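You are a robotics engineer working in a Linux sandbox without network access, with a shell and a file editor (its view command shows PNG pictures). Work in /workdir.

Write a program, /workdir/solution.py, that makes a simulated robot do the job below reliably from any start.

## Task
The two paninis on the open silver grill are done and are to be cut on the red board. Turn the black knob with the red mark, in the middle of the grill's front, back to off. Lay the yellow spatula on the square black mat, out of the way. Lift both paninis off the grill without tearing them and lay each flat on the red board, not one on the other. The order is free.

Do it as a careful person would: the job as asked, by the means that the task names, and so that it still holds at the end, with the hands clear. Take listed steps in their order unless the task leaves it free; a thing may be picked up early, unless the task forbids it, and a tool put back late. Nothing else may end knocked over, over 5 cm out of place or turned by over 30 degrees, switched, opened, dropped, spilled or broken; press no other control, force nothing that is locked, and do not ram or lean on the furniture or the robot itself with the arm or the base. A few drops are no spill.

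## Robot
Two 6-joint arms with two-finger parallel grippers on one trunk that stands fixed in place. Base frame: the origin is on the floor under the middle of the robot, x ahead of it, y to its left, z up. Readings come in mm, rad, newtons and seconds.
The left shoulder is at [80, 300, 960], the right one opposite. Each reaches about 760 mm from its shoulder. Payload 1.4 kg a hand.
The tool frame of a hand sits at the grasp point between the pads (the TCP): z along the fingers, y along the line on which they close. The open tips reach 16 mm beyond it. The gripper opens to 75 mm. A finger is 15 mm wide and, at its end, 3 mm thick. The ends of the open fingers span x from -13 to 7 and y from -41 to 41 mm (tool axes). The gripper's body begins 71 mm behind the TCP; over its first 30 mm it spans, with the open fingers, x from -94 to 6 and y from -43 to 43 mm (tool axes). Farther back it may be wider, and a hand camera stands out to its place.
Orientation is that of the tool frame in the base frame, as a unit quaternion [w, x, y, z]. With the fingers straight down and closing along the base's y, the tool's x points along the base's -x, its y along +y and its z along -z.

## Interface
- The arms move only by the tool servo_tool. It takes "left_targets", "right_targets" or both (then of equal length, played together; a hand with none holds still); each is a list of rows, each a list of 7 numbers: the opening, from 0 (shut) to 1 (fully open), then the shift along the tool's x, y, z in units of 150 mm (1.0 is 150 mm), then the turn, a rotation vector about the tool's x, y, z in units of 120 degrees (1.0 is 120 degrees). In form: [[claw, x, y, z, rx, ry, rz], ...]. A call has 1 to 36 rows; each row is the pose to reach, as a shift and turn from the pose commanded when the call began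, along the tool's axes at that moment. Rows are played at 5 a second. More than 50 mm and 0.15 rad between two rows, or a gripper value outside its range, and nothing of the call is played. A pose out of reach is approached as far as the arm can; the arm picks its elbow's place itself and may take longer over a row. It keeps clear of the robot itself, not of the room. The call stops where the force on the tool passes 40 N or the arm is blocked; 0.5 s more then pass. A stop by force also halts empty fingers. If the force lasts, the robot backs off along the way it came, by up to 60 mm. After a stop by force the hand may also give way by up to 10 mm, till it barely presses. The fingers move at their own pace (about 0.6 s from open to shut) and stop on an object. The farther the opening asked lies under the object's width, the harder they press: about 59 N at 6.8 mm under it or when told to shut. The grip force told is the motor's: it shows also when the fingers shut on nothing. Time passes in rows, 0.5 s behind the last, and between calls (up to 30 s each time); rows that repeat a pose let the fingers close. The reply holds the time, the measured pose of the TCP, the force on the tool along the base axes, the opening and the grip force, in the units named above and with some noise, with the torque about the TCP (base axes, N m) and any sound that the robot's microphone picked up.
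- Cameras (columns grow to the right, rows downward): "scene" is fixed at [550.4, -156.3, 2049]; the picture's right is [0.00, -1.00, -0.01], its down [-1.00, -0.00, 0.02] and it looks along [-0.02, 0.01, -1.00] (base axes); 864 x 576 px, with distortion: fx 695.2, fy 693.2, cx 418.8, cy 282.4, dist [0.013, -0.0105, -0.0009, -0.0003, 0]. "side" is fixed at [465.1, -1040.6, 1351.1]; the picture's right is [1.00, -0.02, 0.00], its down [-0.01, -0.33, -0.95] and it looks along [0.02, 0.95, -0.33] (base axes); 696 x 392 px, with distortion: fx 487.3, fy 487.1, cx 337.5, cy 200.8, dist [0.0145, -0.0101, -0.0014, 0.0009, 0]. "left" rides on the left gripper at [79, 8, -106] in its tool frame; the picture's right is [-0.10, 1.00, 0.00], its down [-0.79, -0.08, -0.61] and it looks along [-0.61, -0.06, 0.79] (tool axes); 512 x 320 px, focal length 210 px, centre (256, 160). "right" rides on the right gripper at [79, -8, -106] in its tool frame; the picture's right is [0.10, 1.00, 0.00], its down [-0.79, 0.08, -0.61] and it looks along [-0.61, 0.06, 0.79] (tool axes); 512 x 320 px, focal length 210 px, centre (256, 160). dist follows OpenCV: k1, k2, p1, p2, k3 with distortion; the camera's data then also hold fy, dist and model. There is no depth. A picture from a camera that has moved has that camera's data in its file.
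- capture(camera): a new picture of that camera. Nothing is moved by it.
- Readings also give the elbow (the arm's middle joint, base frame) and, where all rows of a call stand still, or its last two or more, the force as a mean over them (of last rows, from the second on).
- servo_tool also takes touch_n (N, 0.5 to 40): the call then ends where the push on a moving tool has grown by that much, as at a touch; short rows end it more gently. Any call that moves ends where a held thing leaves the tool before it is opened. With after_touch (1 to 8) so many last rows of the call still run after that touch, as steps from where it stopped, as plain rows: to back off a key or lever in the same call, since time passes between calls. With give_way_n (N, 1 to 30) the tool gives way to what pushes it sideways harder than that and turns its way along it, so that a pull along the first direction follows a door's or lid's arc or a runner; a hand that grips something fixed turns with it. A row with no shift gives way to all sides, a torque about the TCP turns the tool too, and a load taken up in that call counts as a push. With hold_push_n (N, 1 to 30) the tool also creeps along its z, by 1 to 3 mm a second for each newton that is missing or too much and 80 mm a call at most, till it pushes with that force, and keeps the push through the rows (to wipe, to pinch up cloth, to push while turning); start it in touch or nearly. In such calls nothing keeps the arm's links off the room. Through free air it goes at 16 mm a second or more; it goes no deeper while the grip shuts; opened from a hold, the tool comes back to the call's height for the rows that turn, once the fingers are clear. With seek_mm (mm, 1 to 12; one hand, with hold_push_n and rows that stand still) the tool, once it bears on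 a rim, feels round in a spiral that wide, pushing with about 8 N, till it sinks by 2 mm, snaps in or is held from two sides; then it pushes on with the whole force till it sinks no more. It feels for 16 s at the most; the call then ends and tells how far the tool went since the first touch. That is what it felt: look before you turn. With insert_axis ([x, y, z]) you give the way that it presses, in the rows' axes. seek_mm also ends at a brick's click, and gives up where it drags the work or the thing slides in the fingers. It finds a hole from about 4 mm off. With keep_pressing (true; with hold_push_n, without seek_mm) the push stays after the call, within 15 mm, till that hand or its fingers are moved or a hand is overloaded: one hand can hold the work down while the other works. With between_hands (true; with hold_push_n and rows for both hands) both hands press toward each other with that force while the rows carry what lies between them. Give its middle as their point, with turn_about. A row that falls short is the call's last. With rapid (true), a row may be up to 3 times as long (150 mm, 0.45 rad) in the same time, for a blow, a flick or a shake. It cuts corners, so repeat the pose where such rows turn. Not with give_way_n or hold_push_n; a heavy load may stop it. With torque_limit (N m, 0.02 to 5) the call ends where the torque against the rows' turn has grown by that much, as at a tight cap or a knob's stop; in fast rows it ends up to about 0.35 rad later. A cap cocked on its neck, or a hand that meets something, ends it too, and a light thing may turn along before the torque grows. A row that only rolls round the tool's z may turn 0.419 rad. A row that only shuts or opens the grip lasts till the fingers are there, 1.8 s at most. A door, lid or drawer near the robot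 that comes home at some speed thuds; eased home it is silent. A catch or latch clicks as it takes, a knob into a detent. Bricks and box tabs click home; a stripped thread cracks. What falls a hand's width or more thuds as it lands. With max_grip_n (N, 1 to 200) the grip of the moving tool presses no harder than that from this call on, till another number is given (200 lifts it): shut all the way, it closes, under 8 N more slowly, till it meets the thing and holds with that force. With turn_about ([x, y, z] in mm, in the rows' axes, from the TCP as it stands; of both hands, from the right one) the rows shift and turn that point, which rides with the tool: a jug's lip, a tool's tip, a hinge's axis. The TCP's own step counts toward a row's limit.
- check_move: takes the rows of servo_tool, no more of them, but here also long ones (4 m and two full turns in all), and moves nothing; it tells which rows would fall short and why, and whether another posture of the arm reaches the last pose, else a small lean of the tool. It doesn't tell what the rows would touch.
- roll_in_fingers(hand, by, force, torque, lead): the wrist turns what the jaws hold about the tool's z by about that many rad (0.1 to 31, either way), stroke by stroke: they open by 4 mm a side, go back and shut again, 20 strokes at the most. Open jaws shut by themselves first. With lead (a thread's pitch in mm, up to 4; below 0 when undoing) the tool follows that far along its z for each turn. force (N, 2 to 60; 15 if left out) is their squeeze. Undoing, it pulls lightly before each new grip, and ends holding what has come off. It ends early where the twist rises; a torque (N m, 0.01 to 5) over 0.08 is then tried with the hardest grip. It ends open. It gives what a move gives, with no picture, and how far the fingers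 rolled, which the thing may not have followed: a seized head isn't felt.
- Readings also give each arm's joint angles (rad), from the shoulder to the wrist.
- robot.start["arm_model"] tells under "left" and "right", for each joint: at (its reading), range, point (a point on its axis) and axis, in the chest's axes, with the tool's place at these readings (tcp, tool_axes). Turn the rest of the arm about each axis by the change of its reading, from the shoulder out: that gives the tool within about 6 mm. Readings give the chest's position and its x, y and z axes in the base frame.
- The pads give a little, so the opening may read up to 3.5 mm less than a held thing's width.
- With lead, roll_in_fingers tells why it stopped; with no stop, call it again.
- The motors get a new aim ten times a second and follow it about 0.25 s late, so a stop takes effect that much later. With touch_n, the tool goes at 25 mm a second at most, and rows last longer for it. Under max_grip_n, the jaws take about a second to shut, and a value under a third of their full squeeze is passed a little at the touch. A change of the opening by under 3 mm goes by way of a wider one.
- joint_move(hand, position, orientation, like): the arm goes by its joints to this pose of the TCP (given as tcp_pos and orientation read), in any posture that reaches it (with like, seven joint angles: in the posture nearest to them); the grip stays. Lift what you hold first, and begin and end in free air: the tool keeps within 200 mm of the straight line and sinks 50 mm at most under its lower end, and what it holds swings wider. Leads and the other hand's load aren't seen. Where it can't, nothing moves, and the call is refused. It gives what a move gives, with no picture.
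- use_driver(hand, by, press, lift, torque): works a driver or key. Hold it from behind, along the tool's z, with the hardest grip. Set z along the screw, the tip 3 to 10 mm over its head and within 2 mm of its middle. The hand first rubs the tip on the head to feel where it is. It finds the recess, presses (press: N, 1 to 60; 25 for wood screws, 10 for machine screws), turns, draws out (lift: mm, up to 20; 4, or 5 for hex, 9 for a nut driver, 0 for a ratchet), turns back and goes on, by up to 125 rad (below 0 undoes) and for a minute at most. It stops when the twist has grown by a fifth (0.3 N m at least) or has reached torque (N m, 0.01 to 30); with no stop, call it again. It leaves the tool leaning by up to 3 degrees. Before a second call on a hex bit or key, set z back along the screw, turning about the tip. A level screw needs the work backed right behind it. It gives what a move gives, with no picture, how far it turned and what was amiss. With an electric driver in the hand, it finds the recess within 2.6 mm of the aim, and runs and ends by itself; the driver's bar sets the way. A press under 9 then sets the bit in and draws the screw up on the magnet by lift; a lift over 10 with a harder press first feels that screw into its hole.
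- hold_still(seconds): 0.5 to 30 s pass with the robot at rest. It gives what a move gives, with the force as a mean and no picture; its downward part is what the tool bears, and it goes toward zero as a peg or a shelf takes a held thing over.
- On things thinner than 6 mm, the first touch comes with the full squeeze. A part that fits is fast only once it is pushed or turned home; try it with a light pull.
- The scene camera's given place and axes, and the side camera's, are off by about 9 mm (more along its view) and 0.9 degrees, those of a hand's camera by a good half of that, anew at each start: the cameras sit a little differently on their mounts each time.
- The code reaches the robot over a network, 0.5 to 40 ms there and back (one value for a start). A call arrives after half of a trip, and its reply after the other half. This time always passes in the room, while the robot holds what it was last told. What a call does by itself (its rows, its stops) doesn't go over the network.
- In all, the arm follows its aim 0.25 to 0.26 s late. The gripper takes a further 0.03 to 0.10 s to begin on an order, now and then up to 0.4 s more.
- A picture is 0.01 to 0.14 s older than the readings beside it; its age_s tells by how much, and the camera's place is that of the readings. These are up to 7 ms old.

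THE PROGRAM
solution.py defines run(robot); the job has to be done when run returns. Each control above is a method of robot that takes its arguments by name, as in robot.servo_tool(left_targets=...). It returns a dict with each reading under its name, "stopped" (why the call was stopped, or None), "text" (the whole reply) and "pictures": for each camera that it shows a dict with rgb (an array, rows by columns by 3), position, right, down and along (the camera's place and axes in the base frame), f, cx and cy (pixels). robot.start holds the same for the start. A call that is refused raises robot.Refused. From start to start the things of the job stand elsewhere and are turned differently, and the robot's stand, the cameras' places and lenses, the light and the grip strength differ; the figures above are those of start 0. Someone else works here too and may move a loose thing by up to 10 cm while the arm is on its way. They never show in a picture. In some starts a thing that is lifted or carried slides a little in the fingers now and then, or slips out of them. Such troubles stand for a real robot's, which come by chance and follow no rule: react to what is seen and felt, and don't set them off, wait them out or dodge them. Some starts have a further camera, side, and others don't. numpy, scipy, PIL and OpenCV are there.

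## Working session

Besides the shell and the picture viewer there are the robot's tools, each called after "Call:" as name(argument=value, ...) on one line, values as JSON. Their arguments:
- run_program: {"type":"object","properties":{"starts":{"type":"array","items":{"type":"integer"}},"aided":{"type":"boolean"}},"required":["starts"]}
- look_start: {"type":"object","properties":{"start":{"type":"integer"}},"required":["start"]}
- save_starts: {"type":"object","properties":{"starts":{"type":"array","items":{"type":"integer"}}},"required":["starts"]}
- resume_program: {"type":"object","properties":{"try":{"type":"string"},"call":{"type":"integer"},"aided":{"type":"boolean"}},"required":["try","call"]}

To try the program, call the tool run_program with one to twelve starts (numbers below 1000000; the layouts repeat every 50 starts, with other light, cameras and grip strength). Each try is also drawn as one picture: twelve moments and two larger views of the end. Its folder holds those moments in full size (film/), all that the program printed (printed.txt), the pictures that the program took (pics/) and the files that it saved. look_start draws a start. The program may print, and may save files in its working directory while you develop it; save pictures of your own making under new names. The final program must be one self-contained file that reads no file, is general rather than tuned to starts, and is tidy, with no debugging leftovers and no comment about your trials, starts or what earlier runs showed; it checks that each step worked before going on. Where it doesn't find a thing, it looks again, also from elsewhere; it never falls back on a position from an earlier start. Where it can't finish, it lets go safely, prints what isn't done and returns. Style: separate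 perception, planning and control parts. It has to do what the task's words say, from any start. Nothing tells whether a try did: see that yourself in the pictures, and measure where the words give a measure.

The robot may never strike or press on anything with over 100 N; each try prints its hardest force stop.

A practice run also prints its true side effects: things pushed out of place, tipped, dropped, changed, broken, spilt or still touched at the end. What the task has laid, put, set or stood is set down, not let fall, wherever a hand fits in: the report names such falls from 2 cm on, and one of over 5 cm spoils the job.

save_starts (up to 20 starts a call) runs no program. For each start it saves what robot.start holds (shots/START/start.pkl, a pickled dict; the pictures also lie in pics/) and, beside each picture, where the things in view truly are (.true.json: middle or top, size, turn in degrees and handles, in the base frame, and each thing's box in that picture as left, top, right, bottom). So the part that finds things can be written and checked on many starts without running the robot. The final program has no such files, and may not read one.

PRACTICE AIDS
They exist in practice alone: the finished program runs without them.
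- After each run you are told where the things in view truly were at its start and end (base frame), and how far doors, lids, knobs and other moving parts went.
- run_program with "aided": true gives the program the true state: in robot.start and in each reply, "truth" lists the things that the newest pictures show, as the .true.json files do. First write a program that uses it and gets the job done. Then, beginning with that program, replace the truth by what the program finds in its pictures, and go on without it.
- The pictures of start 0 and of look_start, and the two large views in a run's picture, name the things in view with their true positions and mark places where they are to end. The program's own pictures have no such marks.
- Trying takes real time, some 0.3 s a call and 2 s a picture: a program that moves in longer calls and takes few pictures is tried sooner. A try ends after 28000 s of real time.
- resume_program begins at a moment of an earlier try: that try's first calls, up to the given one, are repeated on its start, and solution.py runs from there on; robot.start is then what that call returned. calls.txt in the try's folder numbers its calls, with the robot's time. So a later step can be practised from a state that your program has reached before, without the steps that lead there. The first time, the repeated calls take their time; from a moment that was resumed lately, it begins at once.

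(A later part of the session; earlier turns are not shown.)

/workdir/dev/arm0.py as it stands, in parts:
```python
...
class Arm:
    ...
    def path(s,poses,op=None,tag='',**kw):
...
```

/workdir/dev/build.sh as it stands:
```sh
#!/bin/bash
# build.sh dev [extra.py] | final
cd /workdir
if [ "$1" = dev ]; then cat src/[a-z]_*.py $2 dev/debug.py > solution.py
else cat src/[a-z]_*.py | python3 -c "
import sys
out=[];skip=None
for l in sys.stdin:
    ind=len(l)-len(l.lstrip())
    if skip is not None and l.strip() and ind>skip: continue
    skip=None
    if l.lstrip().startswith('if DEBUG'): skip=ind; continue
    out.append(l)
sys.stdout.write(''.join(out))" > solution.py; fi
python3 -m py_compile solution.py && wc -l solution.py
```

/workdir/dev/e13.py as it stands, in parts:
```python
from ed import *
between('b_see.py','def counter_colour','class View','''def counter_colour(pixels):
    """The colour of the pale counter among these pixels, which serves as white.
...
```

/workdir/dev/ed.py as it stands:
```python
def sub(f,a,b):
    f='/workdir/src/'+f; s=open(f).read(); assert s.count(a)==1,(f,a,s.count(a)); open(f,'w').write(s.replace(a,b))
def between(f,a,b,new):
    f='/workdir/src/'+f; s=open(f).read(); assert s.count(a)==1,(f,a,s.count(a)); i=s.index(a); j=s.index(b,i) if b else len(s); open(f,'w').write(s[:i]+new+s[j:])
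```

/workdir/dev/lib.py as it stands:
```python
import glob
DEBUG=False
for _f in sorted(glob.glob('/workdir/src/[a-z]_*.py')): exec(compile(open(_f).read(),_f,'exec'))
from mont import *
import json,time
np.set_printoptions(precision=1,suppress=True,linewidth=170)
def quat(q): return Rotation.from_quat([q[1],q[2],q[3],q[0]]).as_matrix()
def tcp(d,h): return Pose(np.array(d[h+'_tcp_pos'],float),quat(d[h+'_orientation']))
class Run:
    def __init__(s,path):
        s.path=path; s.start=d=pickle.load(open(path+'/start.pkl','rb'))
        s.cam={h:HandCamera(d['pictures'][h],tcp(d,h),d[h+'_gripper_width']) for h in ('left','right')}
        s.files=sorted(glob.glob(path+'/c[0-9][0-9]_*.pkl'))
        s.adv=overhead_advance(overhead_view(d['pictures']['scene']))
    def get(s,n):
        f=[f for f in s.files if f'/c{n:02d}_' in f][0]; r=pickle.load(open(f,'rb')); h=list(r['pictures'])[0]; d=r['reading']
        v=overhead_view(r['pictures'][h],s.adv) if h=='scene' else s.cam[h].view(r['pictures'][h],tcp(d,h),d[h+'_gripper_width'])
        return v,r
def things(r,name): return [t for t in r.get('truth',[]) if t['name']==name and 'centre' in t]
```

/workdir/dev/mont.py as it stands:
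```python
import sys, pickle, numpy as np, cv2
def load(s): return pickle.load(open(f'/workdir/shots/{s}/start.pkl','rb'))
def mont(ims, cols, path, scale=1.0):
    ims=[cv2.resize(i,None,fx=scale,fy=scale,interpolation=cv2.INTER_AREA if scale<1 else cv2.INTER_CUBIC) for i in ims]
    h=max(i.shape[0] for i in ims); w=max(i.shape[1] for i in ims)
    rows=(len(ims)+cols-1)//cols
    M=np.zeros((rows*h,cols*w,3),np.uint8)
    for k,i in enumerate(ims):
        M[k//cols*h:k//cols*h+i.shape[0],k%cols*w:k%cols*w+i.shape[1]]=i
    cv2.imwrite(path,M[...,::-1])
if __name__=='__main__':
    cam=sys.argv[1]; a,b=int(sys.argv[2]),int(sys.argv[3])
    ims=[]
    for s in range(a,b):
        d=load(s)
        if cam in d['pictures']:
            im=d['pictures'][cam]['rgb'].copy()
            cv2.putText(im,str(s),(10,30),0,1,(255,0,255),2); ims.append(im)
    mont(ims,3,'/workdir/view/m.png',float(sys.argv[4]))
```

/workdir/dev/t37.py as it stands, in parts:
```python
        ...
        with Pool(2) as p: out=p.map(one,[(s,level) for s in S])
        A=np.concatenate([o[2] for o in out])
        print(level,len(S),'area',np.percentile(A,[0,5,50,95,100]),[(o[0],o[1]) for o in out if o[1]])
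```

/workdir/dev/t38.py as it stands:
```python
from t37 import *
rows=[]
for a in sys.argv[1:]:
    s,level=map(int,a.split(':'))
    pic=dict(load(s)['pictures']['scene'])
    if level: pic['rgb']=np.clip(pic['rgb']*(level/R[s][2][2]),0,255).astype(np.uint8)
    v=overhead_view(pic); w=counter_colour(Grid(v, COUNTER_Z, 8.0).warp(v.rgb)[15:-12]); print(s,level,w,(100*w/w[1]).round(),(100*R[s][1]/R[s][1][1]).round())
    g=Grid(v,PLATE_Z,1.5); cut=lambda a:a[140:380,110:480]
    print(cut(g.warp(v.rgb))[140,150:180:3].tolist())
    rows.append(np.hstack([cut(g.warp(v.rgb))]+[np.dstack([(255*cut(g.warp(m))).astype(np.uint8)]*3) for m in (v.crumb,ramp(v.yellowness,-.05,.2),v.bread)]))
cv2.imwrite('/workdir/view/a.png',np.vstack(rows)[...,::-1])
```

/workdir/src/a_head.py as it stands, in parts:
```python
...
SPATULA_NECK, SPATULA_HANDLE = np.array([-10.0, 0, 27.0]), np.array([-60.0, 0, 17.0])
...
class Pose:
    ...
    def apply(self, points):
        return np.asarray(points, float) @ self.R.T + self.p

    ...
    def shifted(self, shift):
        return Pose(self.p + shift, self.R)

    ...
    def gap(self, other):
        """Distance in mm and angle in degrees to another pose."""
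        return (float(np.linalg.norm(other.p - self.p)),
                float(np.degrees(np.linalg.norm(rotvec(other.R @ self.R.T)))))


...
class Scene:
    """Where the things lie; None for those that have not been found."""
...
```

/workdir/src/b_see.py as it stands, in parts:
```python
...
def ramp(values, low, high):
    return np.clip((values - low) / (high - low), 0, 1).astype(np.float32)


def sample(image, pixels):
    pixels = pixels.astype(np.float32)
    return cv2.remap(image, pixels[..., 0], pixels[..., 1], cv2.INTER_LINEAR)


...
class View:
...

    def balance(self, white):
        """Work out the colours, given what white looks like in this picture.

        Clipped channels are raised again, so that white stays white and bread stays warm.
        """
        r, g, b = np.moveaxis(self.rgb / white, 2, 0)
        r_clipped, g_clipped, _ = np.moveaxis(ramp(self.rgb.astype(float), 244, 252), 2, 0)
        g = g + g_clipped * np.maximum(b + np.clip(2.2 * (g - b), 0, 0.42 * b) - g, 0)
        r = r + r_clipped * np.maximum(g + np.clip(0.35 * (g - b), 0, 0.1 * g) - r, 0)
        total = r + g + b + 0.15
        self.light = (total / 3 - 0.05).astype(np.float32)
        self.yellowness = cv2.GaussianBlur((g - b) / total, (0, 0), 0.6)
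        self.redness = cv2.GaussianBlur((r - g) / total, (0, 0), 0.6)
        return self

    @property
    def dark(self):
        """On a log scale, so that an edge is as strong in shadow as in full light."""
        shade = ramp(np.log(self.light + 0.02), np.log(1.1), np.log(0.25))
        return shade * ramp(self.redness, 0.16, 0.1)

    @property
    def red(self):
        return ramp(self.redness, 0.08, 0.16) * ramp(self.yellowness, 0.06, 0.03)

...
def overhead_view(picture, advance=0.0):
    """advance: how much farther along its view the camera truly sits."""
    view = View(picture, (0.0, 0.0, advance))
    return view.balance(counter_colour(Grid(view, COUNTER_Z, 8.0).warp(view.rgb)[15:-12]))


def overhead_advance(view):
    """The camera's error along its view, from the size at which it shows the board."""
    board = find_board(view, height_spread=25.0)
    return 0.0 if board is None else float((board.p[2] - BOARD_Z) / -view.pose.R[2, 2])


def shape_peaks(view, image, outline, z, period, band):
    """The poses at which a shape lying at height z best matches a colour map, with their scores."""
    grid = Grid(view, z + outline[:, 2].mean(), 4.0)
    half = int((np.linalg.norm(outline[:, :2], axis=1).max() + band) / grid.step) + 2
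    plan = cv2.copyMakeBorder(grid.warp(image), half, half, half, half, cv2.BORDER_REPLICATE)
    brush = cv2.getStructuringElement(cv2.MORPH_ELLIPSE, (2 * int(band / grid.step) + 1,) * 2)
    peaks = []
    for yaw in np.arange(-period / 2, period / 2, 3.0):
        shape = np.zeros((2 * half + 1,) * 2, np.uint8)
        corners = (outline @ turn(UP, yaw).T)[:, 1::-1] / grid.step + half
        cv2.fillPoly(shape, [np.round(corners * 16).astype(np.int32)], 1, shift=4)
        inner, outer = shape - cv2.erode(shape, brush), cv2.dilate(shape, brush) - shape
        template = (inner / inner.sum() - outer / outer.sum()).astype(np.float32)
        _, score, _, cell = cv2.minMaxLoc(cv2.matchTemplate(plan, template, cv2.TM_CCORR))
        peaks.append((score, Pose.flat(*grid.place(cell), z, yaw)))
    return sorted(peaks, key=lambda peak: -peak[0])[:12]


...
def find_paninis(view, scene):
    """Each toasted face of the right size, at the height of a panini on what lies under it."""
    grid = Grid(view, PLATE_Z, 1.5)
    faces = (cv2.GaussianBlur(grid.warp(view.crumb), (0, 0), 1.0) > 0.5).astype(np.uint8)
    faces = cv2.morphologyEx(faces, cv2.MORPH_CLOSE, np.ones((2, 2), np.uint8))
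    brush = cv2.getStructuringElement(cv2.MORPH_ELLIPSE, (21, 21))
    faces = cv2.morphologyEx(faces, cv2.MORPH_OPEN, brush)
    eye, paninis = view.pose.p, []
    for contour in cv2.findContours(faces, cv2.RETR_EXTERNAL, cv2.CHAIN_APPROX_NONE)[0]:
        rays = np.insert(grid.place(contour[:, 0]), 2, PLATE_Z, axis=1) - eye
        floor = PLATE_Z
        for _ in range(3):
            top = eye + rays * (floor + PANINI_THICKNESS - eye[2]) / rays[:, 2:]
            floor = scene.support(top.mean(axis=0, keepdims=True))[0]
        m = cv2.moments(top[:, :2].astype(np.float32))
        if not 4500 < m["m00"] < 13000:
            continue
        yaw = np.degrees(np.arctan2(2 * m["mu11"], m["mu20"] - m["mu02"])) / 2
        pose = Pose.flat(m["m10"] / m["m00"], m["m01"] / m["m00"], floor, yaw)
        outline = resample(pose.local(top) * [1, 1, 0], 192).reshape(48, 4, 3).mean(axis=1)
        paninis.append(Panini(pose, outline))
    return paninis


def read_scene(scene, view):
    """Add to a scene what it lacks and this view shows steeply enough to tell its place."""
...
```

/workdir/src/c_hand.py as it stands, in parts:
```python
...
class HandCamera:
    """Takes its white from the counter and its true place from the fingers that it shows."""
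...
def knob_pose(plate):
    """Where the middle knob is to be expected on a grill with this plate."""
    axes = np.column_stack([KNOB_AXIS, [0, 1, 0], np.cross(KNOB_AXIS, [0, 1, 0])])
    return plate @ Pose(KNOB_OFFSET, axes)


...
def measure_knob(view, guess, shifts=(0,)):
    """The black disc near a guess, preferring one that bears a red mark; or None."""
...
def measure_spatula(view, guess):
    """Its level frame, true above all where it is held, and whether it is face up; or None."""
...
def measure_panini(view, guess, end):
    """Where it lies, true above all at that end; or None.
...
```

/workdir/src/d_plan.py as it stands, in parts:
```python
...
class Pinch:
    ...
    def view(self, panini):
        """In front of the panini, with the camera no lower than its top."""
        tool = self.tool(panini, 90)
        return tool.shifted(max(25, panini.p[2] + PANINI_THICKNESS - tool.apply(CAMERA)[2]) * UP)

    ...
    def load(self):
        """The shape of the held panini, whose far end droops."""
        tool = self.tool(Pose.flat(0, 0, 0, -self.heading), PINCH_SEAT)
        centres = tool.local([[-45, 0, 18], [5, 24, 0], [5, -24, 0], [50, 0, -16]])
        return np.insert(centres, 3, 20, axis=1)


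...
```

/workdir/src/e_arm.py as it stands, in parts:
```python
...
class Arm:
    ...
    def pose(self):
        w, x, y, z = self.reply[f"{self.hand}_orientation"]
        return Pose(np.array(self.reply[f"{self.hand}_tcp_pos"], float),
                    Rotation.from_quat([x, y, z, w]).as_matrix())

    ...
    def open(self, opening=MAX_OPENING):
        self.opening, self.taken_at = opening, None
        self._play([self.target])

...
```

View /workdir/view/a.png

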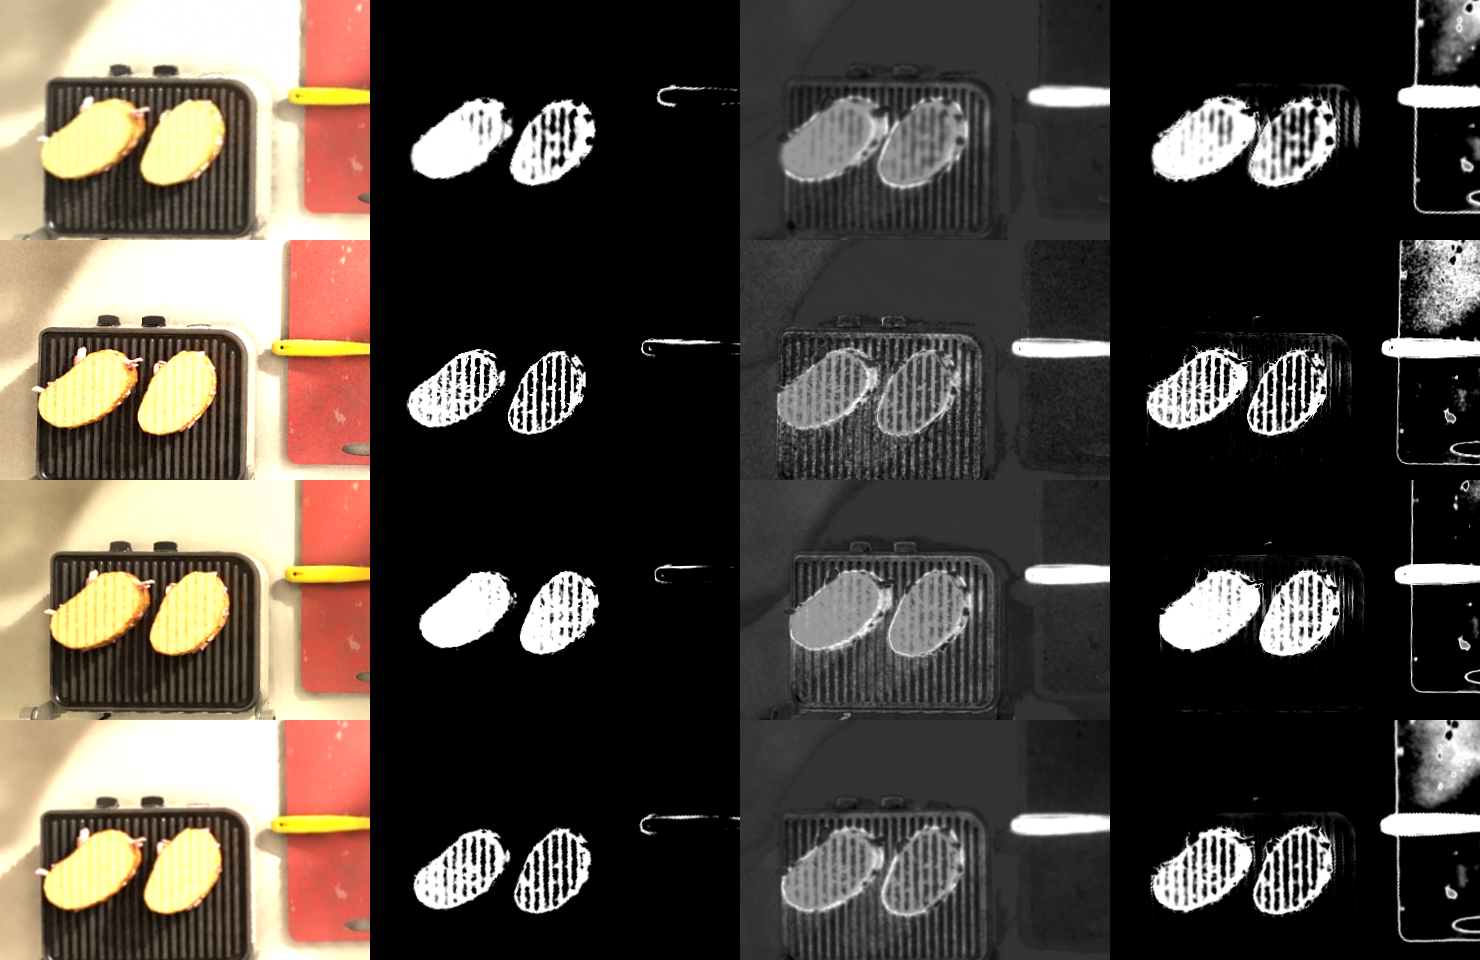

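```bash
cd /workdir/dev; cat > e14.py <<'E'
from ed import *
between('b_see.py','    def balance(self','    @property\n    def dark','''    def balance(self, white):
        """Work out the colours, given what white looks like in this picture.

        Clipped channels are raised again, so that white stays white and bread stays warm,
        and narrow bleached stripes take the colour of what lies on both sides of them.
        """
        r, g, b = np.moveaxis(self.rgb / white, 2, 0)
        r_clipped, g_clipped, _ = np.moveaxis(ramp(self.rgb.astype(float), 244, 252), 2, 0)
        g = g + g_clipped * np.maximum(b + np.clip(2.2 * (g - b), 0, 0.42 * b) - g, 0)
        r = r + r_clipped * np.maximum(g + np.clip(0.35 * (g - b), 0, 0.1 * g) - r, 0)
        total = r + g + b + 0.15

        def tint(difference):
            share = cv2.GaussianBlur(difference / total, (0, 0), 0.6)
            filled = cv2.morphologyEx(share, cv2.MORPH_CLOSE, disc(13))
            return share + g_clipped * (filled - share)

        self.light = (total / 3 - 0.05).astype(np.float32)
        self.yellowness, self.redness = tint(g - b), tint(r - g)
        return self

''')
sub('b_see.py','''def sample(image''','''def disc(size):
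    return cv2.getStructuringElement(cv2.MORPH_ELLIPSE, (size, size))


def sample(image''')
sub('b_see.py','''    brush = cv2.getStructuringElement(cv2.MORPH_ELLIPSE, (2 * int(band / grid.step) + 1,) * 2)
''','''    brush = disc(2 * int(band / grid.step) + 1)
''')
sub('b_see.py','''    brush = cv2.getStructuringElement(cv2.MORPH_ELLIPSE, (21, 21))
    faces = cv2.morphologyEx(faces, cv2.MORPH_OPEN, brush)
''','''    faces = cv2.morphologyEx(faces, cv2.MORPH_OPEN, disc(21))
''')
E
python3 e14.py; sed -i 's/A=np.concatenate(\[o\[2\] for o in out\])/A=np.concatenate([o[2] for o in out]+[[8800]])/' t37.py; python3 t38.py 213:0 0:175 122:150 213:150; time python3 t37.py 6 0 150 175 190
```

```text
213 0 [333.1 300.1 242. ] [111. 100.  81.] [110. 100.  82.]
[[167, 138, 77], [255, 253, 177], [255, 255, 181], [254, 255, 175], [255, 255, 186], [255, 255, 187], [253, 254, 176], [255, 255, 187], [255, 255, 193], [254, 254, 182]]
0 175 [372.8 321.8 255. ] [116. 100.  79.] [110. 100.  84.]
[[134, 70, 21], [255, 255, 158], [255, 252, 145], [255, 255, 219], [255, 255, 185], [255, 255, 160], [255, 255, 187], [255, 255, 206], [255, 255, 165], [255, 255, 196]]
122 150 [342.4 305.  230. ] [112. 100.  75.] [108. 100.  80.]
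[[35, 20, 12], [76, 41, 7], [255, 238, 133], [255, 230, 115], [255, 255, 159], [255, 255, 147], [255, 225, 114], [255, 255, 163], [255, 255, 160], [255, 239, 129]]
213 150 [214. 214. 203.] [100. 100.  95.] [110. 100.  82.]
[[140, 116, 64], [214, 213, 148], [214, 214, 152], [214, 214, 147], [214, 214, 157], [214, 214, 157], [213, 214, 148], [214, 214, 157], [214, 214, 162], [214, 213, 152]]
0 36 area [ 7988.2  8245.4  8841.9  9277.3 10480.3] []
150 36 area [ 8568.   8785.4  9307.6  9885.8 10271.6] [(213, ['paninis 3'])]
175 36 area [ 8678.7  9066.9  9731.5 10523.4 10718.4] []
190 36 area [ 8743.1  9185.   9916.  10705.1 10920.3] []
real	1m52.703s
user	3m18.043s
sys	0m3.519s
```

View /workdir/view/a.png

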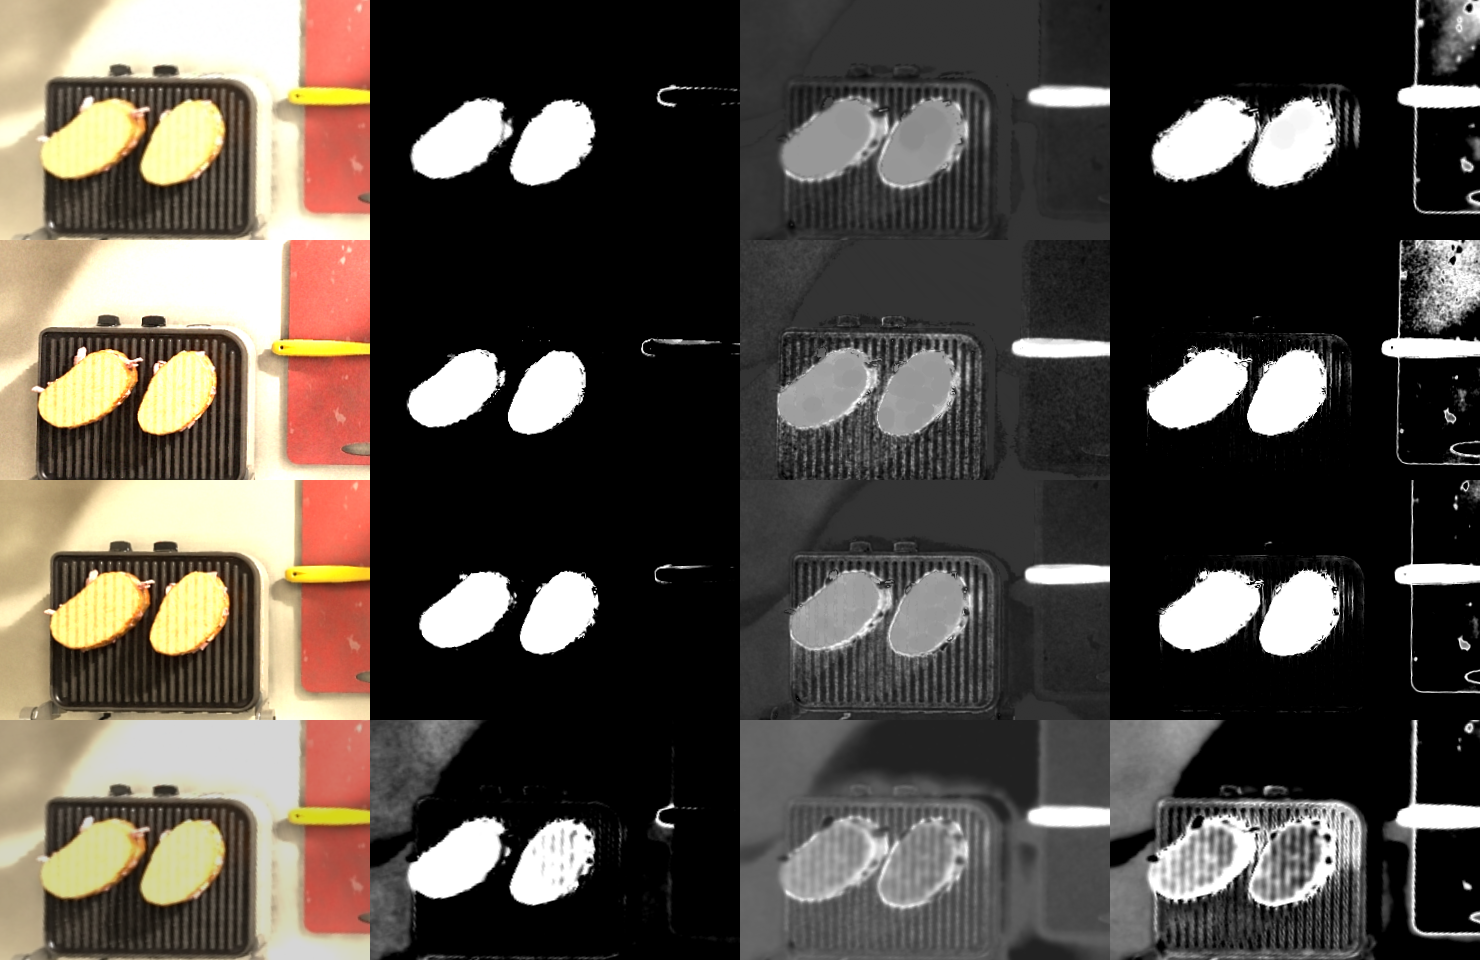

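```bash
cd /workdir/dev; cat > t39.py <<'E'
# hand-camera measures under other exposures: t39.py 'glob' level...   (level = blue of the white)
from lib import *
import sys,re,copy
def one(path):
    L=open(path+'/printed.txt').read().split('\n'); st=pickle.load(open(path+'/start.pkl','rb'))
    adv=overhead_advance(overhead_view(st['pictures']['scene'])); res={}
    levels=[0]+list(map(int,sys.argv[2:]))
    base={h:HandCamera(st['pictures'][h],tcp(st,h),st[h+'_gripper_width']).white[2] for h in('left','right')}
    def gain(p,h,level):
        return {**p,'rgb':np.clip(p['rgb']*(level/base[h]),0,255).astype(np.uint8)} if level else p
    cams={(h,l):HandCamera(gain(st['pictures'][h],h,l),tcp(st,h),st[h+'_gripper_width']) for h in base for l in levels}
    last=st['pictures']['scene']; drift=np.zeros(3); knob=None; out={l:[] for l in levels}
    def scene():
        v=overhead_view(last,adv); v.pose=v.pose.shifted(drift); return read_scene(Scene(),v)
    for i,l in enumerate(L):
        m=re.match(r'\s+pic (c\d+)_(\w+)',l)
        if not m: continue
        kind=L[i+1].split()[0] if 'share' in L[i+1] else None; h=m.group(2)
        if h!='scene' and not kind: continue
        r=pickle.load(open(f'{path}/{m.group(1)}_{h}.pkl','rb')); d=r['reading']
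        if h=='scene': last=r['pictures'][h]; continue
        sc=scene(); ref=None
        for lv in levels:
            v=cams[h,lv].view(gain(r['pictures'][h],h,lv),tcp(d,h),d[h+'_gripper_width'])
            if kind=='knob':
                g=knob.pose if knob else knob_pose(sc.plate)
                k=measure_knob(v,g,(0,) if knob else (-30,-15,0,15,30)); val=k and np.r_[k.pose.p,k.angle,99*k.lit]
                if lv==0: k0=k
            elif kind=='spatula':
                k=measure_spatula(v,sc.spatula); val=k and np.r_[k[0].apply(SPATULA_NECK),k[0].yaw,99*k[1]]
            else:
                p=min(sc.paninis,key=lambda p:p.pose.gap(tcp(d,h))[0]); k=measure_panini(v,p,np.array([-55,0,10.])); val=k and np.r_[k.p,0,0]
            if lv==0: ref=val
            else: out[lv].append((kind,None if val is None or ref is None else val-ref,path.split('start')[-1]+m.group(1)))
        if kind=='knob' and k0:
            if not knob: drift=(k0.pose.p-g.p)*[1,1,0]
            knob=k0
    return out
if __name__=='__main__':
    from multiprocessing import Pool
    cv2.setNumThreads(1)
    with Pool(2) as p: O=p.map(one,sorted(glob.glob('/workdir/runs/'+sys.argv[1])))
    for lv in map(int,sys.argv[2:]):
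        for kind in('knob','spatula','panini'):
            A=[x for o in O for x in o[lv] if x[0]==kind]; G=np.array([x[1] for x in A if x[1] is not None])
            print(lv,kind,len(A),'none',[x[2] for x in A if x[1] is None],'mean',G.mean(0)[:4],'sd',G.std(0)[:4],'big',[(x[2],x[1].round().astype(int).tolist()) for x in A if x[1] is not None and np.abs(x[1]).max()>6])
E
time python3 t39.py '025_*' 100 260 300
```

```text
100 knob 38 none [] mean [-0.  0. -0.  0.] sd [0.7 0.1 0.3 0.3] big []
100 spatula 23 none [] mean [-0.2 -0.3  0.2 -0.1] sd [0.6 0.8 1.4 0.3] big []
100 panini 24 none [] mean [ 0.  -0.1  0.1  0. ] sd [0.8 1.  0.4 0. ] big []
260 knob 38 none [] mean [-0.4  0.   0.1  0. ] sd [0.9 0.1 0.3 0.3] big []
260 spatula 23 none [] mean [-0.2 -0.5  0.9 -0.1] sd [1.1 1.7 2.  0.5] big [('71c06', [-5, -7, 9, -2, 0])]
260 panini 24 none [] mean [ 0.8 -0.8 -0.   0. ] sd [1.  0.9 0.6 0. ] big []
300 knob 38 none [] mean [-0.  -0.1 -0.1 -0.1] sd [1.1 0.2 0.4 0.8] big []
300 spatula 23 none [] mean [-0.2  0.1  1.5 -0.2] sd [1.2 2.5 2.3 0.5] big [('71c06', [-5, -7, 10, -2, 0])]
300 panini 24 none [] mean [ 0.5 -0.7 -0.2  0. ] sd [1.1 1.5 0.6 0. ] big []
real	1m23.850s
user	2m35.346s
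sys	0m1.717s
```

```bash
cd /workdir/dev; python3 t37.py 1 0; cd ..; dev/build.sh dev
```

```text
0 202 area [ 7988.2  8248.3  8832.2  9298.3 10480.3] []
1580 solution.py
```

Call:
run_program(starts=[213,169,188,257,187,163,238,106], aided=true)

```text
start 213: the program ran to its end; ended at 174 s after 117 calls; force stops 0; side effects: none; picture: runs/033_start213/film.png
truly, at the start (base frame, mm): function dial middle [512.0, -518.0, 957.0], turned to 80.5 degrees (shut 0.0, open 80.0); high heat spatula middle [550.0, -181.0, 936.0], turned -90.0 degrees; table mat top [474.0, 192.0, 916.0], turned -166.0 degrees; panini middle [620.0, -457.0, 1024.0]; board top [550.0, -180.0, 921.0], turned 0.0 degrees; panini middle [616.0, -590.0, 1024.0]; table mat middle [474.0, 192.0, 913.0], turned -166.0 degrees; heat dial middle [512.0, -590.0, 956.0], turned to 216.0 degrees (shut 0.0, open 216.0); dinner plate middle [550.0, 600.0, 922.0], turned -90.0 degrees; top right drawer unit drawer middle [542.0, -590.0, 778.0], slid to 0.0 (shut 0.0, open 475.0); panini grill middle [650.0, -520.0, 974.0], turned -90.0 degrees; left cabinet drawer middle [542.0, 555.0, 778.0], slid to 0.0 (shut 0.0, open 475.0); plastic board middle [550.0, -180.0, 915.0], turned 0.0 degrees
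truly, at the end (base frame, mm): function dial middle [512.0, -518.0, 957.0], turned to -0.7 degrees (shut 0.0, open 80.0); high heat spatula middle [476.0, 191.0, 932.0], turned -28.0 degrees; table mat top [474.0, 192.0, 916.0], turned -166.0 degrees; panini middle [621.0, -159.0, 941.0]; board top [550.0, -180.0, 921.0], turned 0.0 degrees; panini middle [481.0, -196.0, 941.0]; heat dial middle [512.0, -590.0, 956.0], turned to 216.0 degrees (shut 0.0, open 216.0); dinner plate middle [550.0, 600.0, 922.0], turned -90.0 degrees; panini grill middle [650.0, -520.0, 974.0], turned -90.0 degrees; top right drawer unit drawer middle [542.0, -590.0, 778.0], slid to 0.0 (shut 0.0, open 475.0); table mat middle [474.0, 192.0, 913.0], turned -166.0 degrees; plastic board middle [550.0, -180.0, 915.0], turned 0.0 degrees
truly, parts that move: function dial turns from 0 (shut) to 80 (open) degrees: 80.5 at the start, -0.8 to 80.5 on the way, -0.7 at the end; heat dial turns from 0 (shut) to 216 (open) degrees: 216 at the start, 216 to 216 on the way, 216 at the end; top right drawer unit drawer slides from 0 (shut) to 475 (open) mm: 0 at the start, 0 to 0 on the way, 0 at the end; left cabinet drawer slides from 0 (shut) to 475 (open) mm: 0 at the start, 0 to 0 on the way, 0 at the end; second right drawer unit drawer slides from 0 (shut) to 475 (open) mm: 0 at the start, 0 to 0 on the way, 0 at the end; upper grill plate turns from 0 (shut) to 21 (open) degrees: 2.6 at the start, 2 to 2.6 on the way, 2 at the end; grill lid turns from 0 (shut) to 90 (open) degrees: 90 at the start, 90 to 90 on the way, 90 at the end; middle cabinet drawer slides from 0 (shut) to 475 (open) mm: 0 at the start, 0 to 0 on the way, 0 at the end
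                                                                                                                                                                                                                                                                                                                                                                                                                                                                                                                                                                                                                                                                                                                                                                                                                                                                                                                                                                                                                                                                                                                                                                                                                                                                                                                                                                                                                                                                                                                                                                                                                                                                                                                                                                                                                                                                                                                                                                                                                                                                                                                                                                                                                                                                                                                                                                                                                                                                                                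                                                                                                 END

start 169: the program ran to its end; ended at 144 s after 101 calls; force stops 0; side effects: none; picture: runs/033_start169/film.png
truly, at the start (base frame, mm): function dial middle [512.0, -518.0, 957.0], turned to 80.5 degrees (shut 0.0, open 80.0); high heat spatula middle [550.0, -181.0, 936.0], turned -90.0 degrees; table mat top [539.0, 194.0, 916.0], turned 3.0 degrees; panini middle [620.0, -457.0, 1024.0]; board top [550.0, -180.0, 921.0], turned 0.0 degrees; panini middle [616.0, -590.0, 1024.0]; table mat middle [539.0, 194.0, 913.0], turned 3.0 degrees; heat dial middle [512.0, -590.0, 956.0], turned to 216.0 degrees (shut 0.0, open 216.0); dinner plate middle [550.0, 600.0, 922.0], turned -90.0 degrees; panini grill middle [650.0, -520.0, 974.0], turned -90.0 degrees; top right drawer unit drawer middle [542.0, -590.0, 778.0], slid to 0.0 (shut 0.0, open 475.0); left cabinet drawer middle [542.0, 555.0, 778.0], slid to 0.0 (shut 0.0, open 475.0); plastic board middle [550.0, -180.0, 915.0], turned 0.0 degrees
truly, at the end (base frame, mm): function dial middle [512.0, -518.0, 957.0], turned to -0.7 degrees (shut 0.0, open 80.0); high heat spatula middle [524.0, 173.0, 932.0], turned -41.0 degrees; table mat top [536.0, 188.0, 916.0], turned 3.0 degrees; panini middle [605.0, -176.0, 941.0]; board top [550.0, -180.0, 921.0], turned 0.0 degrees; panini middle [464.0, -226.0, 941.0]; heat dial middle [512.0, -590.0, 956.0], turned to 216.0 degrees (shut 0.0, open 216.0); dinner plate middle [550.0, 600.0, 922.0], turned -90.0 degrees; panini grill middle [650.0, -520.0, 974.0], turned -90.0 degrees; top right drawer unit drawer middle [542.0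, -590.0, 778.0], slid to 0.0 (shut 0.0, open 475.0); table mat middle [536.0, 188.0, 913.0], turned 3.0 degrees; plastic board middle [550.0, -180.0, 915.0], turned 0.0 degrees
truly, parts that move: function dial turns from 0 (shut) to 80 (open) degrees: 80.5 at the start, -1.6 to 80.5 on the way, -0.7 at the end; heat dial turns from 0 (shut) to 216 (open) degrees: 216 at the start, 216 to 216 on the way, 216 at the end; top right drawer unit drawer slides from 0 (shut) to 475 (open) mm: 0 at the start, 0 to 0 on the way, 0 at the end; left cabinet drawer slides from 0 (shut) to 475 (open) mm: 0 at the start, 0 to 0 on the way, 0 at the end; second right drawer unit drawer slides from 0 (shut) to 475 (open) mm: 0 at the start, 0 to 0 on the way, 0 at the end; upper grill plate turns from 0 (shut) to 21 (open) degrees: 2.6 at the start, 2.1 to 2.6 on the way, 2.1 at the end; grill lid turns from 0 (shut) to 90 (open) degrees: 90 at the start, 90 to 90 on the way, 90 at the end; middle cabinet drawer slides from 0 (shut) to 475 (open) mm: 0 at the start, 0 to 0 on the way, 0 at the end
                                                                                                                                                                                                                                                                                                                                                                                                                                                                                                                                                                                                                                                                                                                                                                                                                                                                                                                                                                                                                                                                                                                                                                                                                                                                                                                                               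                                                                                                                                                                                                                                                                                                                                                                                                                                                                                                                                                                                                                                                                                                                                                                                                                                                                                                                                                                                                                                                                                                                                                                                                                                                  END

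start 188: the program ran to its end; ended at 152 s after 108 calls; force stops 0; side effects: none; picture: runs/033_start188/film.png
truly, at the start (base frame, mm): function dial middle [512.0, -518.0, 957.0], turned to 80.5 degrees (shut 0.0, open 80.0); high heat spatula middle [550.0, -181.0, 936.0], turned -90.0 degrees; table mat top [525.0, 159.0, 916.0], turned -4.0 degrees; panini middle [620.0, -457.0, 1024.0]; board top [550.0, -180.0, 921.0], turned 0.0 degrees; panini middle [616.0, -590.0, 1024.0]; table mat middle [525.0, 159.0, 913.0], turned -4.0 degrees; heat dial middle [512.0, -590.0, 956.0], turned to 216.0 degrees (shut 0.0, open 216.0); dinner plate middle [550.0, 600.0, 922.0], turned -90.0 degrees; top right drawer unit drawer middle [542.0, -590.0, 778.0], slid to 0.0 (shut 0.0, open 475.0); panini grill middle [650.0, -520.0, 974.0], turned -90.0 degrees; left cabinet drawer middle [542.0, 555.0, 778.0], slid to 0.0 (shut 0.0, open 475.0); plastic board middle [550.0, -180.0, 915.0], turned 0.0 degrees
truly, at the end (base frame, mm): function dial middle [512.0, -518.0, 957.0], turned to 0.5 degrees (shut 0.0, open 80.0); high heat spatula middle [532.0, 151.0, 932.0], turned -54.0 degrees; table mat top [525.0, 158.0, 916.0], turned -4.0 degrees; panini middle [617.0, -162.0, 941.0]; board top [550.0, -180.0, 921.0], turned 0.0 degrees; panini middle [480.0, -204.0, 941.0]; heat dial middle [512.0, -590.0, 956.0], turned to 216.0 degrees (shut 0.0, open 216.0); dinner plate middle [550.0, 600.0, 922.0], turned -90.0 degrees; panini grill middle [650.0, -520.0, 974.0], turned -90.0 degrees; top right drawer unit drawer middle [542.0, -590.0, 778.0], slid to 0.0 (shut 0.0, open 475.0); plastic board middle [550.0, -180.0, 915.0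], turned 0.0 degrees
truly, parts that move: function dial turns from 0 (shut) to 80 (open) degrees: 80.5 at the start, 0.5 to 80.5 on the way, 0.5 at the end; heat dial turns from 0 (shut) to 216 (open) degrees: 216 at the start, 216 to 216 on the way, 216 at the end; top right drawer unit drawer slides from 0 (shut) to 475 (open) mm: 0 at the start, 0 to 0 on the way, 0 at the end; left cabinet drawer slides from 0 (shut) to 475 (open) mm: 0 at the start, 0 to 0 on the way, 0 at the end; second right drawer unit drawer slides from 0 (shut) to 475 (open) mm: 0 at the start, 0 to 0 on the way, 0 at the end; upper grill plate turns from 0 (shut) to 21 (open) degrees: 2.6 at the start, 2.1 to 2.6 on the way, 2.1 at the end; grill lid turns from 0 (shut) to 90 (open) degrees: 90 at the start, 90 to 90 on the way, 90 at the end; middle cabinet drawer slides from 0 (shut) to 475 (open) mm: 0 at the start, 0 to 0 on the way, 0 at the end
                                                                                                                                                                                                                                                                                                                                                                                                                                                                                                                                                                                                                                                                                                                                                                                                                                                                                                                                                                                                                                                                                                                                                                                                                                                                                                                                                                                                                                                                                                             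                                                                                                                                                                                                                                                                                                                                                                                                                                                                                                                                                                                                                                                                                                                                                                                                                                                                                                                                                                                                                                                                                    END

start 257: the program ran to its end; ended at 128 s after 93 calls; force stops 0; side effects: none; picture: runs/033_start257/film.png
truly, at the start (base frame, mm): function dial middle [512.0, -518.0, 957.0], turned to 80.5 degrees (shut 0.0, open 80.0); high heat spatula middle [550.0, -181.0, 936.0], turned -90.0 degrees; table mat top [483.0, 168.0, 916.0], turned 89.0 degrees; panini middle [620.0, -457.0, 1024.0]; board top [550.0, -180.0, 921.0], turned 0.0 degrees; panini middle [616.0, -590.0, 1024.0]; table mat middle [483.0, 168.0, 913.0], turned 89.0 degrees; heat dial middle [512.0, -590.0, 956.0], turned to 216.0 degrees (shut 0.0, open 216.0); dinner plate middle [550.0, 600.0, 922.0], turned -90.0 degrees; top right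 drawer unit drawer middle [542.0, -590.0, 778.0], slid to 0.0 (shut 0.0, open 475.0); panini grill middle [650.0, -520.0, 974.0], turned -90.0 degrees; left cabinet drawer middle [542.0, 555.0, 778.0], slid to 0.0 (shut 0.0, open 475.0); plastic board middle [550.0, -180.0, 915.0], turned 0.0 degrees
truly, at the end (base frame, mm): function dial middle [512.0, -518.0, 957.0], turned to 0.1 degrees (shut 0.0, open 80.0); high heat spatula middle [482.0, 138.0, 932.0], turned -49.0 degrees; table mat top [483.0, 168.0, 916.0], turned 89.0 degrees; panini middle [600.0, -171.0, 941.0]; board top [550.0, -180.0, 921.0], turned 0.0 degrees; panini middle [465.0, -221.0, 941.0]; heat dial middle [512.0, -590.0, 956.0], turned to 216.0 degrees (shut 0.0, open 216.0); dinner plate middle [550.0, 600.0, 922.0], turned -90.0 degrees; panini grill middle [650.0, -520.0, 974.0], turned -90.0 degrees; left cabinet drawer middle [542.0, 555.0, 778.0], slid to 0.0 (shut 0.0, open 475.0); top right drawer unit drawer middle [542.0, -590.0, 778.0], slid to 0.0 (shut 0.0, open 475.0); table mat middle [483.0, 168.0, 913.0], turned 89.0 degrees; plastic board middle [550.0, -180.0, 915.0], turned 0.0 degrees
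truly, parts that move: function dial turns from 0 (shut) to 80 (open) degrees: 80.5 at the start, 0.1 to 80.5 on the way, 0.1 at the end; heat dial turns from 0 (shut) to 216 (open) degrees: 216 at the start, 216 to 216 on the way, 216 at the end; top right drawer unit drawer slides from 0 (shut) to 475 (open) mm: 0 at the start, 0 to 0 on the way, 0 at the end; left cabinet drawer slides from 0 (shut) to 475 (open) mm: 0 at the start, 0 to 0 on the way, 0 at the end; second right drawer unit drawer slides from 0 (shut) to 475 (open) mm: 0 at the start, 0 to 0 on the way, 0 at the end; upper grill plate turns from 0 (shut) to 21 (open) degrees: 2.6 at the start, 2.2 to 2.6 on the way, 2.2 at the end; grill lid turns from 0 (shut) to 90 (open) degrees: 90 at the start, 90 to 90 on the way, 90 at the end; middle cabinet drawer slides from 0 (shut) to 475 (open) mm: 0 at the start, 0 to 0 on the way, 0 at the end
                                                                                                                                                                                                                                                                                                                                                                                                                                                                                                                                                                                                                                                                                                                                                                                                                                                                                                                                                                                                                                                                                                                                                                                                                                                                                                                                                                                                                                                                                                                                   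                                                                                                                                                                                                                                                                                                                                                                                                                                                                                                                                                                                                                                                                                                                                                                                                                                                                                                                                                                                                                                                              END

start 187: the program ran to its end; ended at 150 s after 105 calls; force stops 0; side effects: none; picture: runs/033_start187/film.png
truly, at the start (base frame, mm): function dial middle [512.0, -518.0, 957.0], turned to 80.5 degrees (shut 0.0, open 80.0); high heat spatula middle [550.0, -181.0, 936.0], turned -90.0 degrees; table mat top [549.0, 202.0, 916.0], turned -9.0 degrees; panini middle [620.0, -457.0, 1024.0]; board top [550.0, -180.0, 921.0], turned 0.0 degrees; panini middle [616.0, -590.0, 1024.0]; table mat middle [549.0, 202.0, 913.0], turned -9.0 degrees; heat dial middle [512.0, -590.0, 956.0], turned to 216.0 degrees (shut 0.0, open 216.0); dinner plate middle [550.0, 600.0, 922.0], turned -90.0 degrees; top right drawer unit drawer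 middle [542.0, -590.0, 778.0], slid to 0.0 (shut 0.0, open 475.0); panini grill middle [650.0, -520.0, 974.0], turned -90.0 degrees; left cabinet drawer middle [542.0, 555.0, 778.0], slid to 0.0 (shut 0.0, open 475.0); plastic board middle [550.0, -180.0, 915.0], turned 0.0 degrees
truly, at the end (base frame, mm): function dial middle [512.0, -518.0, 957.0], turned to -1.0 degrees (shut 0.0, open 80.0); high heat spatula middle [555.0, 194.0, 932.0], turned -53.0 degrees; table mat top [549.0, 200.0, 916.0], turned -10.0 degrees; panini middle [608.0, -168.0, 941.0]; board top [550.0, -180.0, 921.0], turned 0.0 degrees; panini middle [470.0, -194.0, 941.0]; heat dial middle [512.0, -590.0, 956.0], turned to 216.0 degrees (shut 0.0, open 216.0); dinner plate middle [550.0, 600.0, 922.0], turned -90.0 degrees; left cabinet drawer middle [542.0, 555.0, 778.0], slid to 0.0 (shut 0.0, open 475.0); panini grill middle [650.0, -520.0, 974.0], turned -90.0 degrees; top right drawer unit drawer middle [542.0, -590.0, 778.0], slid to 0.0 (shut 0.0, open 475.0); table mat middle [549.0, 200.0, 913.0], turned -10.0 degrees; drip drawer middle [660.0, -632.0, 929.0], slid to 0.0 (shut 0.0, open 95.0); plastic board middle [550.0, -180.0, 915.0], turned 0.0 degrees
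truly, parts that move: function dial turns from 0 (shut) to 80 (open) degrees: 80.5 at the start, -1 to 80.5 on the way, -1 at the end; heat dial turns from 0 (shut) to 216 (open) degrees: 216 at the start, 216 to 216 on the way, 216 at the end; top right drawer unit drawer slides from 0 (shut) to 475 (open) mm: 0 at the start, 0 to 0 on the way, 0 at the end; left cabinet drawer slides from 0 (shut) to 475 (open) mm: 0 at the start, 0 to 0 on the way, 0 at the end; drip drawer slides from 0 (shut) to 95 (open) mm: 0 at the start, 0 to 0 on the way, 0 at the end; second right drawer unit drawer slides from 0 (shut) to 475 (open) mm: 0 at the start, 0 to 0 on the way, 0 at the end; upper grill plate turns from 0 (shut) to 21 (open) degrees: 2.6 at the start, 2.2 to 2.6 on the way, 2.2 at the end; grill lid turns from 0 (shut) to 90 (open) degrees: 90 at the start, 90 to 90 on the way, 90 at the end
                                                                                                                                                                                                                                                                                                                                                                                                                                                                                                                                                                                                                                                                                                                                                                                                                                                                                                                                                                                                                                                                                                                                                                                                                                                                                                                                                                                                                                                                                                                                                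                                                                                                                                                                                                                                                                                                                                                                                                                                                                                                                                                                                                                                                                                                                                                                                                                                                                                                                                                                                                                                                 END

start 163: the program ran to its end; ended at 149 s after 104 calls; force stops 0; side effects: none; picture: runs/033_start163/film.png
truly, at the start (base frame, mm): function dial middle [512.0, -518.0, 957.0], turned to 80.5 degrees (shut 0.0, open 80.0); high heat spatula middle [550.0, -181.0, 936.0], turned -90.0 degrees; table mat top [474.0, 192.0, 916.0], turned -166.0 degrees; panini middle [620.0, -457.0, 1024.0]; board top [550.0, -180.0, 921.0], turned 0.0 degrees; panini middle [616.0, -590.0, 1024.0]; table mat middle [474.0, 192.0, 913.0], turned -166.0 degrees; heat dial middle [512.0, -590.0, 956.0], turned to 216.0 degrees (shut 0.0, open 216.0); dinner plate middle [550.0, 600.0, 922.0], turned -90.0 degrees; top right drawer unit drawer middle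 [542.0, -590.0, 778.0], slid to 0.0 (shut 0.0, open 475.0); panini grill middle [650.0, -520.0, 974.0], turned -90.0 degrees; left cabinet drawer middle [542.0, 555.0, 778.0], slid to 0.0 (shut 0.0, open 475.0); plastic board middle [550.0, -180.0, 915.0], turned 0.0 degrees
truly, at the end (base frame, mm): function dial middle [512.0, -518.0, 957.0], turned to -0.3 degrees (shut 0.0, open 80.0); high heat spatula middle [466.0, 176.0, 932.0], turned -27.0 degrees; table mat top [474.0, 192.0, 916.0], turned -166.0 degrees; panini middle [601.0, -171.0, 941.0]; board top [550.0, -180.0, 921.0], turned 0.0 degrees; panini middle [462.0, -215.0, 941.0]; heat dial middle [512.0, -590.0, 956.0], turned to 216.0 degrees (shut 0.0, open 216.0); dinner plate middle [550.0, 600.0, 922.0], turned -90.0 degrees; panini grill middle [650.0, -520.0, 974.0], turned -90.0 degrees; top right drawer unit drawer middle [542.0, -590.0, 778.0], slid to 0.0 (shut 0.0, open 475.0); table mat middle [474.0, 192.0, 913.0], turned -166.0 degrees; plastic board middle [550.0, -180.0, 915.0], turned 0.0 degrees
truly, parts that move: function dial turns from 0 (shut) to 80 (open) degrees: 80.5 at the start, -0.3 to 80.5 on the way, -0.3 at the end; heat dial turns from 0 (shut) to 216 (open) degrees: 216 at the start, 216 to 216 on the way, 216 at the end; top right drawer unit drawer slides from 0 (shut) to 475 (open) mm: 0 at the start, 0 to 0 on the way, 0 at the end; left cabinet drawer slides from 0 (shut) to 475 (open) mm: 0 at the start, 0 to 0 on the way, 0 at the end; second right drawer unit drawer slides from 0 (shut) to 475 (open) mm: 0 at the start, 0 to 0 on the way, 0 at the end; upper grill plate turns from 0 (shut) to 21 (open) degrees: 2.6 at the start, 2.1 to 2.6 on the way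, 2.1 at the end; grill lid turns from 0 (shut) to 90 (open) degrees: 90 at the start, 90 to 90 on the way, 90 at the end; middle cabinet drawer slides from 0 (shut) to 475 (open) mm: 0 at the start, 0 to 0 on the way, 0 at the end
                                                                                                                                                                                                                                                                                                                                                                                                                                                                                                                                                                                                                                                                                                                                                                                                                                                                                                                                                                                                                                                                                                                                                                                                                                                                                                                                                                                                                                                                                                                                                                                                                                                                                                                                                                                                                                                                                                                                                                                                                                                                                                                                                                                                                                                        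                                                                                                                                                                                                                                                                                                                                         END

start 238: the program ran to its end; ended at 148 s after 104 calls; force stops 0; side effects: none; picture: runs/033_start238/film.png
truly, at the start (base frame, mm): function dial middle [512.0, -518.0, 957.0], turned to 80.5 degrees (shut 0.0, open 80.0); high heat spatula middle [550.0, -181.0, 936.0], turned -90.0 degrees; table mat top [525.0, 159.0, 916.0], turned -4.0 degrees; panini middle [620.0, -457.0, 1024.0]; board top [550.0, -180.0, 921.0], turned 0.0 degrees; panini middle [616.0, -590.0, 1024.0]; table mat middle [525.0, 159.0, 913.0], turned -4.0 degrees; heat dial middle [512.0, -590.0, 956.0], turned to 216.0 degrees (shut 0.0, open 216.0); dinner plate middle [550.0, 600.0, 922.0], turned -90.0 degrees; top right drawer unit drawer middle [542.0, -590.0, 778.0], slid to 0.0 (shut 0.0, open 475.0); panini grill middle [650.0, -520.0, 974.0], turned -90.0 degrees; left cabinet drawer middle [542.0, 555.0, 778.0], slid to 0.0 (shut 0.0, open 475.0); plastic board middle [550.0, -180.0, 915.0], turned 0.0 degrees
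truly, at the end (base frame, mm): function dial middle [512.0, -518.0, 957.0], turned to -0.2 degrees (shut 0.0, open 80.0); high heat spatula middle [538.0, 135.0, 932.0], turned -51.0 degrees; table mat top [525.0, 159.0, 916.0], turned -4.0 degrees; panini middle [610.0, -169.0, 941.0]; board top [550.0, -180.0, 921.0], turned 0.0 degrees; panini middle [471.0, -204.0, 941.0]; heat dial middle [512.0, -590.0, 956.0], turned to 216.0 degrees (shut 0.0, open 216.0); dinner plate middle [550.0, 600.0, 922.0], turned -90.0 degrees; panini grill middle [650.0, -520.0, 974.0], turned -90.0 degrees; top right drawer unit drawer middle [542.0, -590.0, 778.0], slid to 0.0 (shut 0.0, open 475.0); plastic board middle [550.0, -180.0, 915.0], turned 0.0 degrees
truly, parts that move: function dial turns from 0 (shut) to 80 (open) degrees: 80.5 at the start, -0.4 to 80.5 on the way, -0.2 at the end; heat dial turns from 0 (shut) to 216 (open) degrees: 216 at the start, 216 to 216 on the way, 216 at the end; top right drawer unit drawer slides from 0 (shut) to 475 (open) mm: 0 at the start, 0 to 0 on the way, 0 at the end; left cabinet drawer slides from 0 (shut) to 475 (open) mm: 0 at the start, 0 to 0 on the way, 0 at the end; second right drawer unit drawer slides from 0 (shut) to 475 (open) mm: 0 at the start, 0 to 0 on the way, 0 at the end; upper grill plate turns from 0 (shut) to 21 (open) degrees: 2.6 at the start, 1.7 to 2.6 on the way, 1.7 at the end; grill lid turns from 0 (shut) to 90 (open) degrees: 90 at the start, 90 to 90 on the way, 90 at the end; middle cabinet drawer slides from 0 (shut) to 475 (open) mm: 0 at the start, 0 to 0 on the way, 0 at the end
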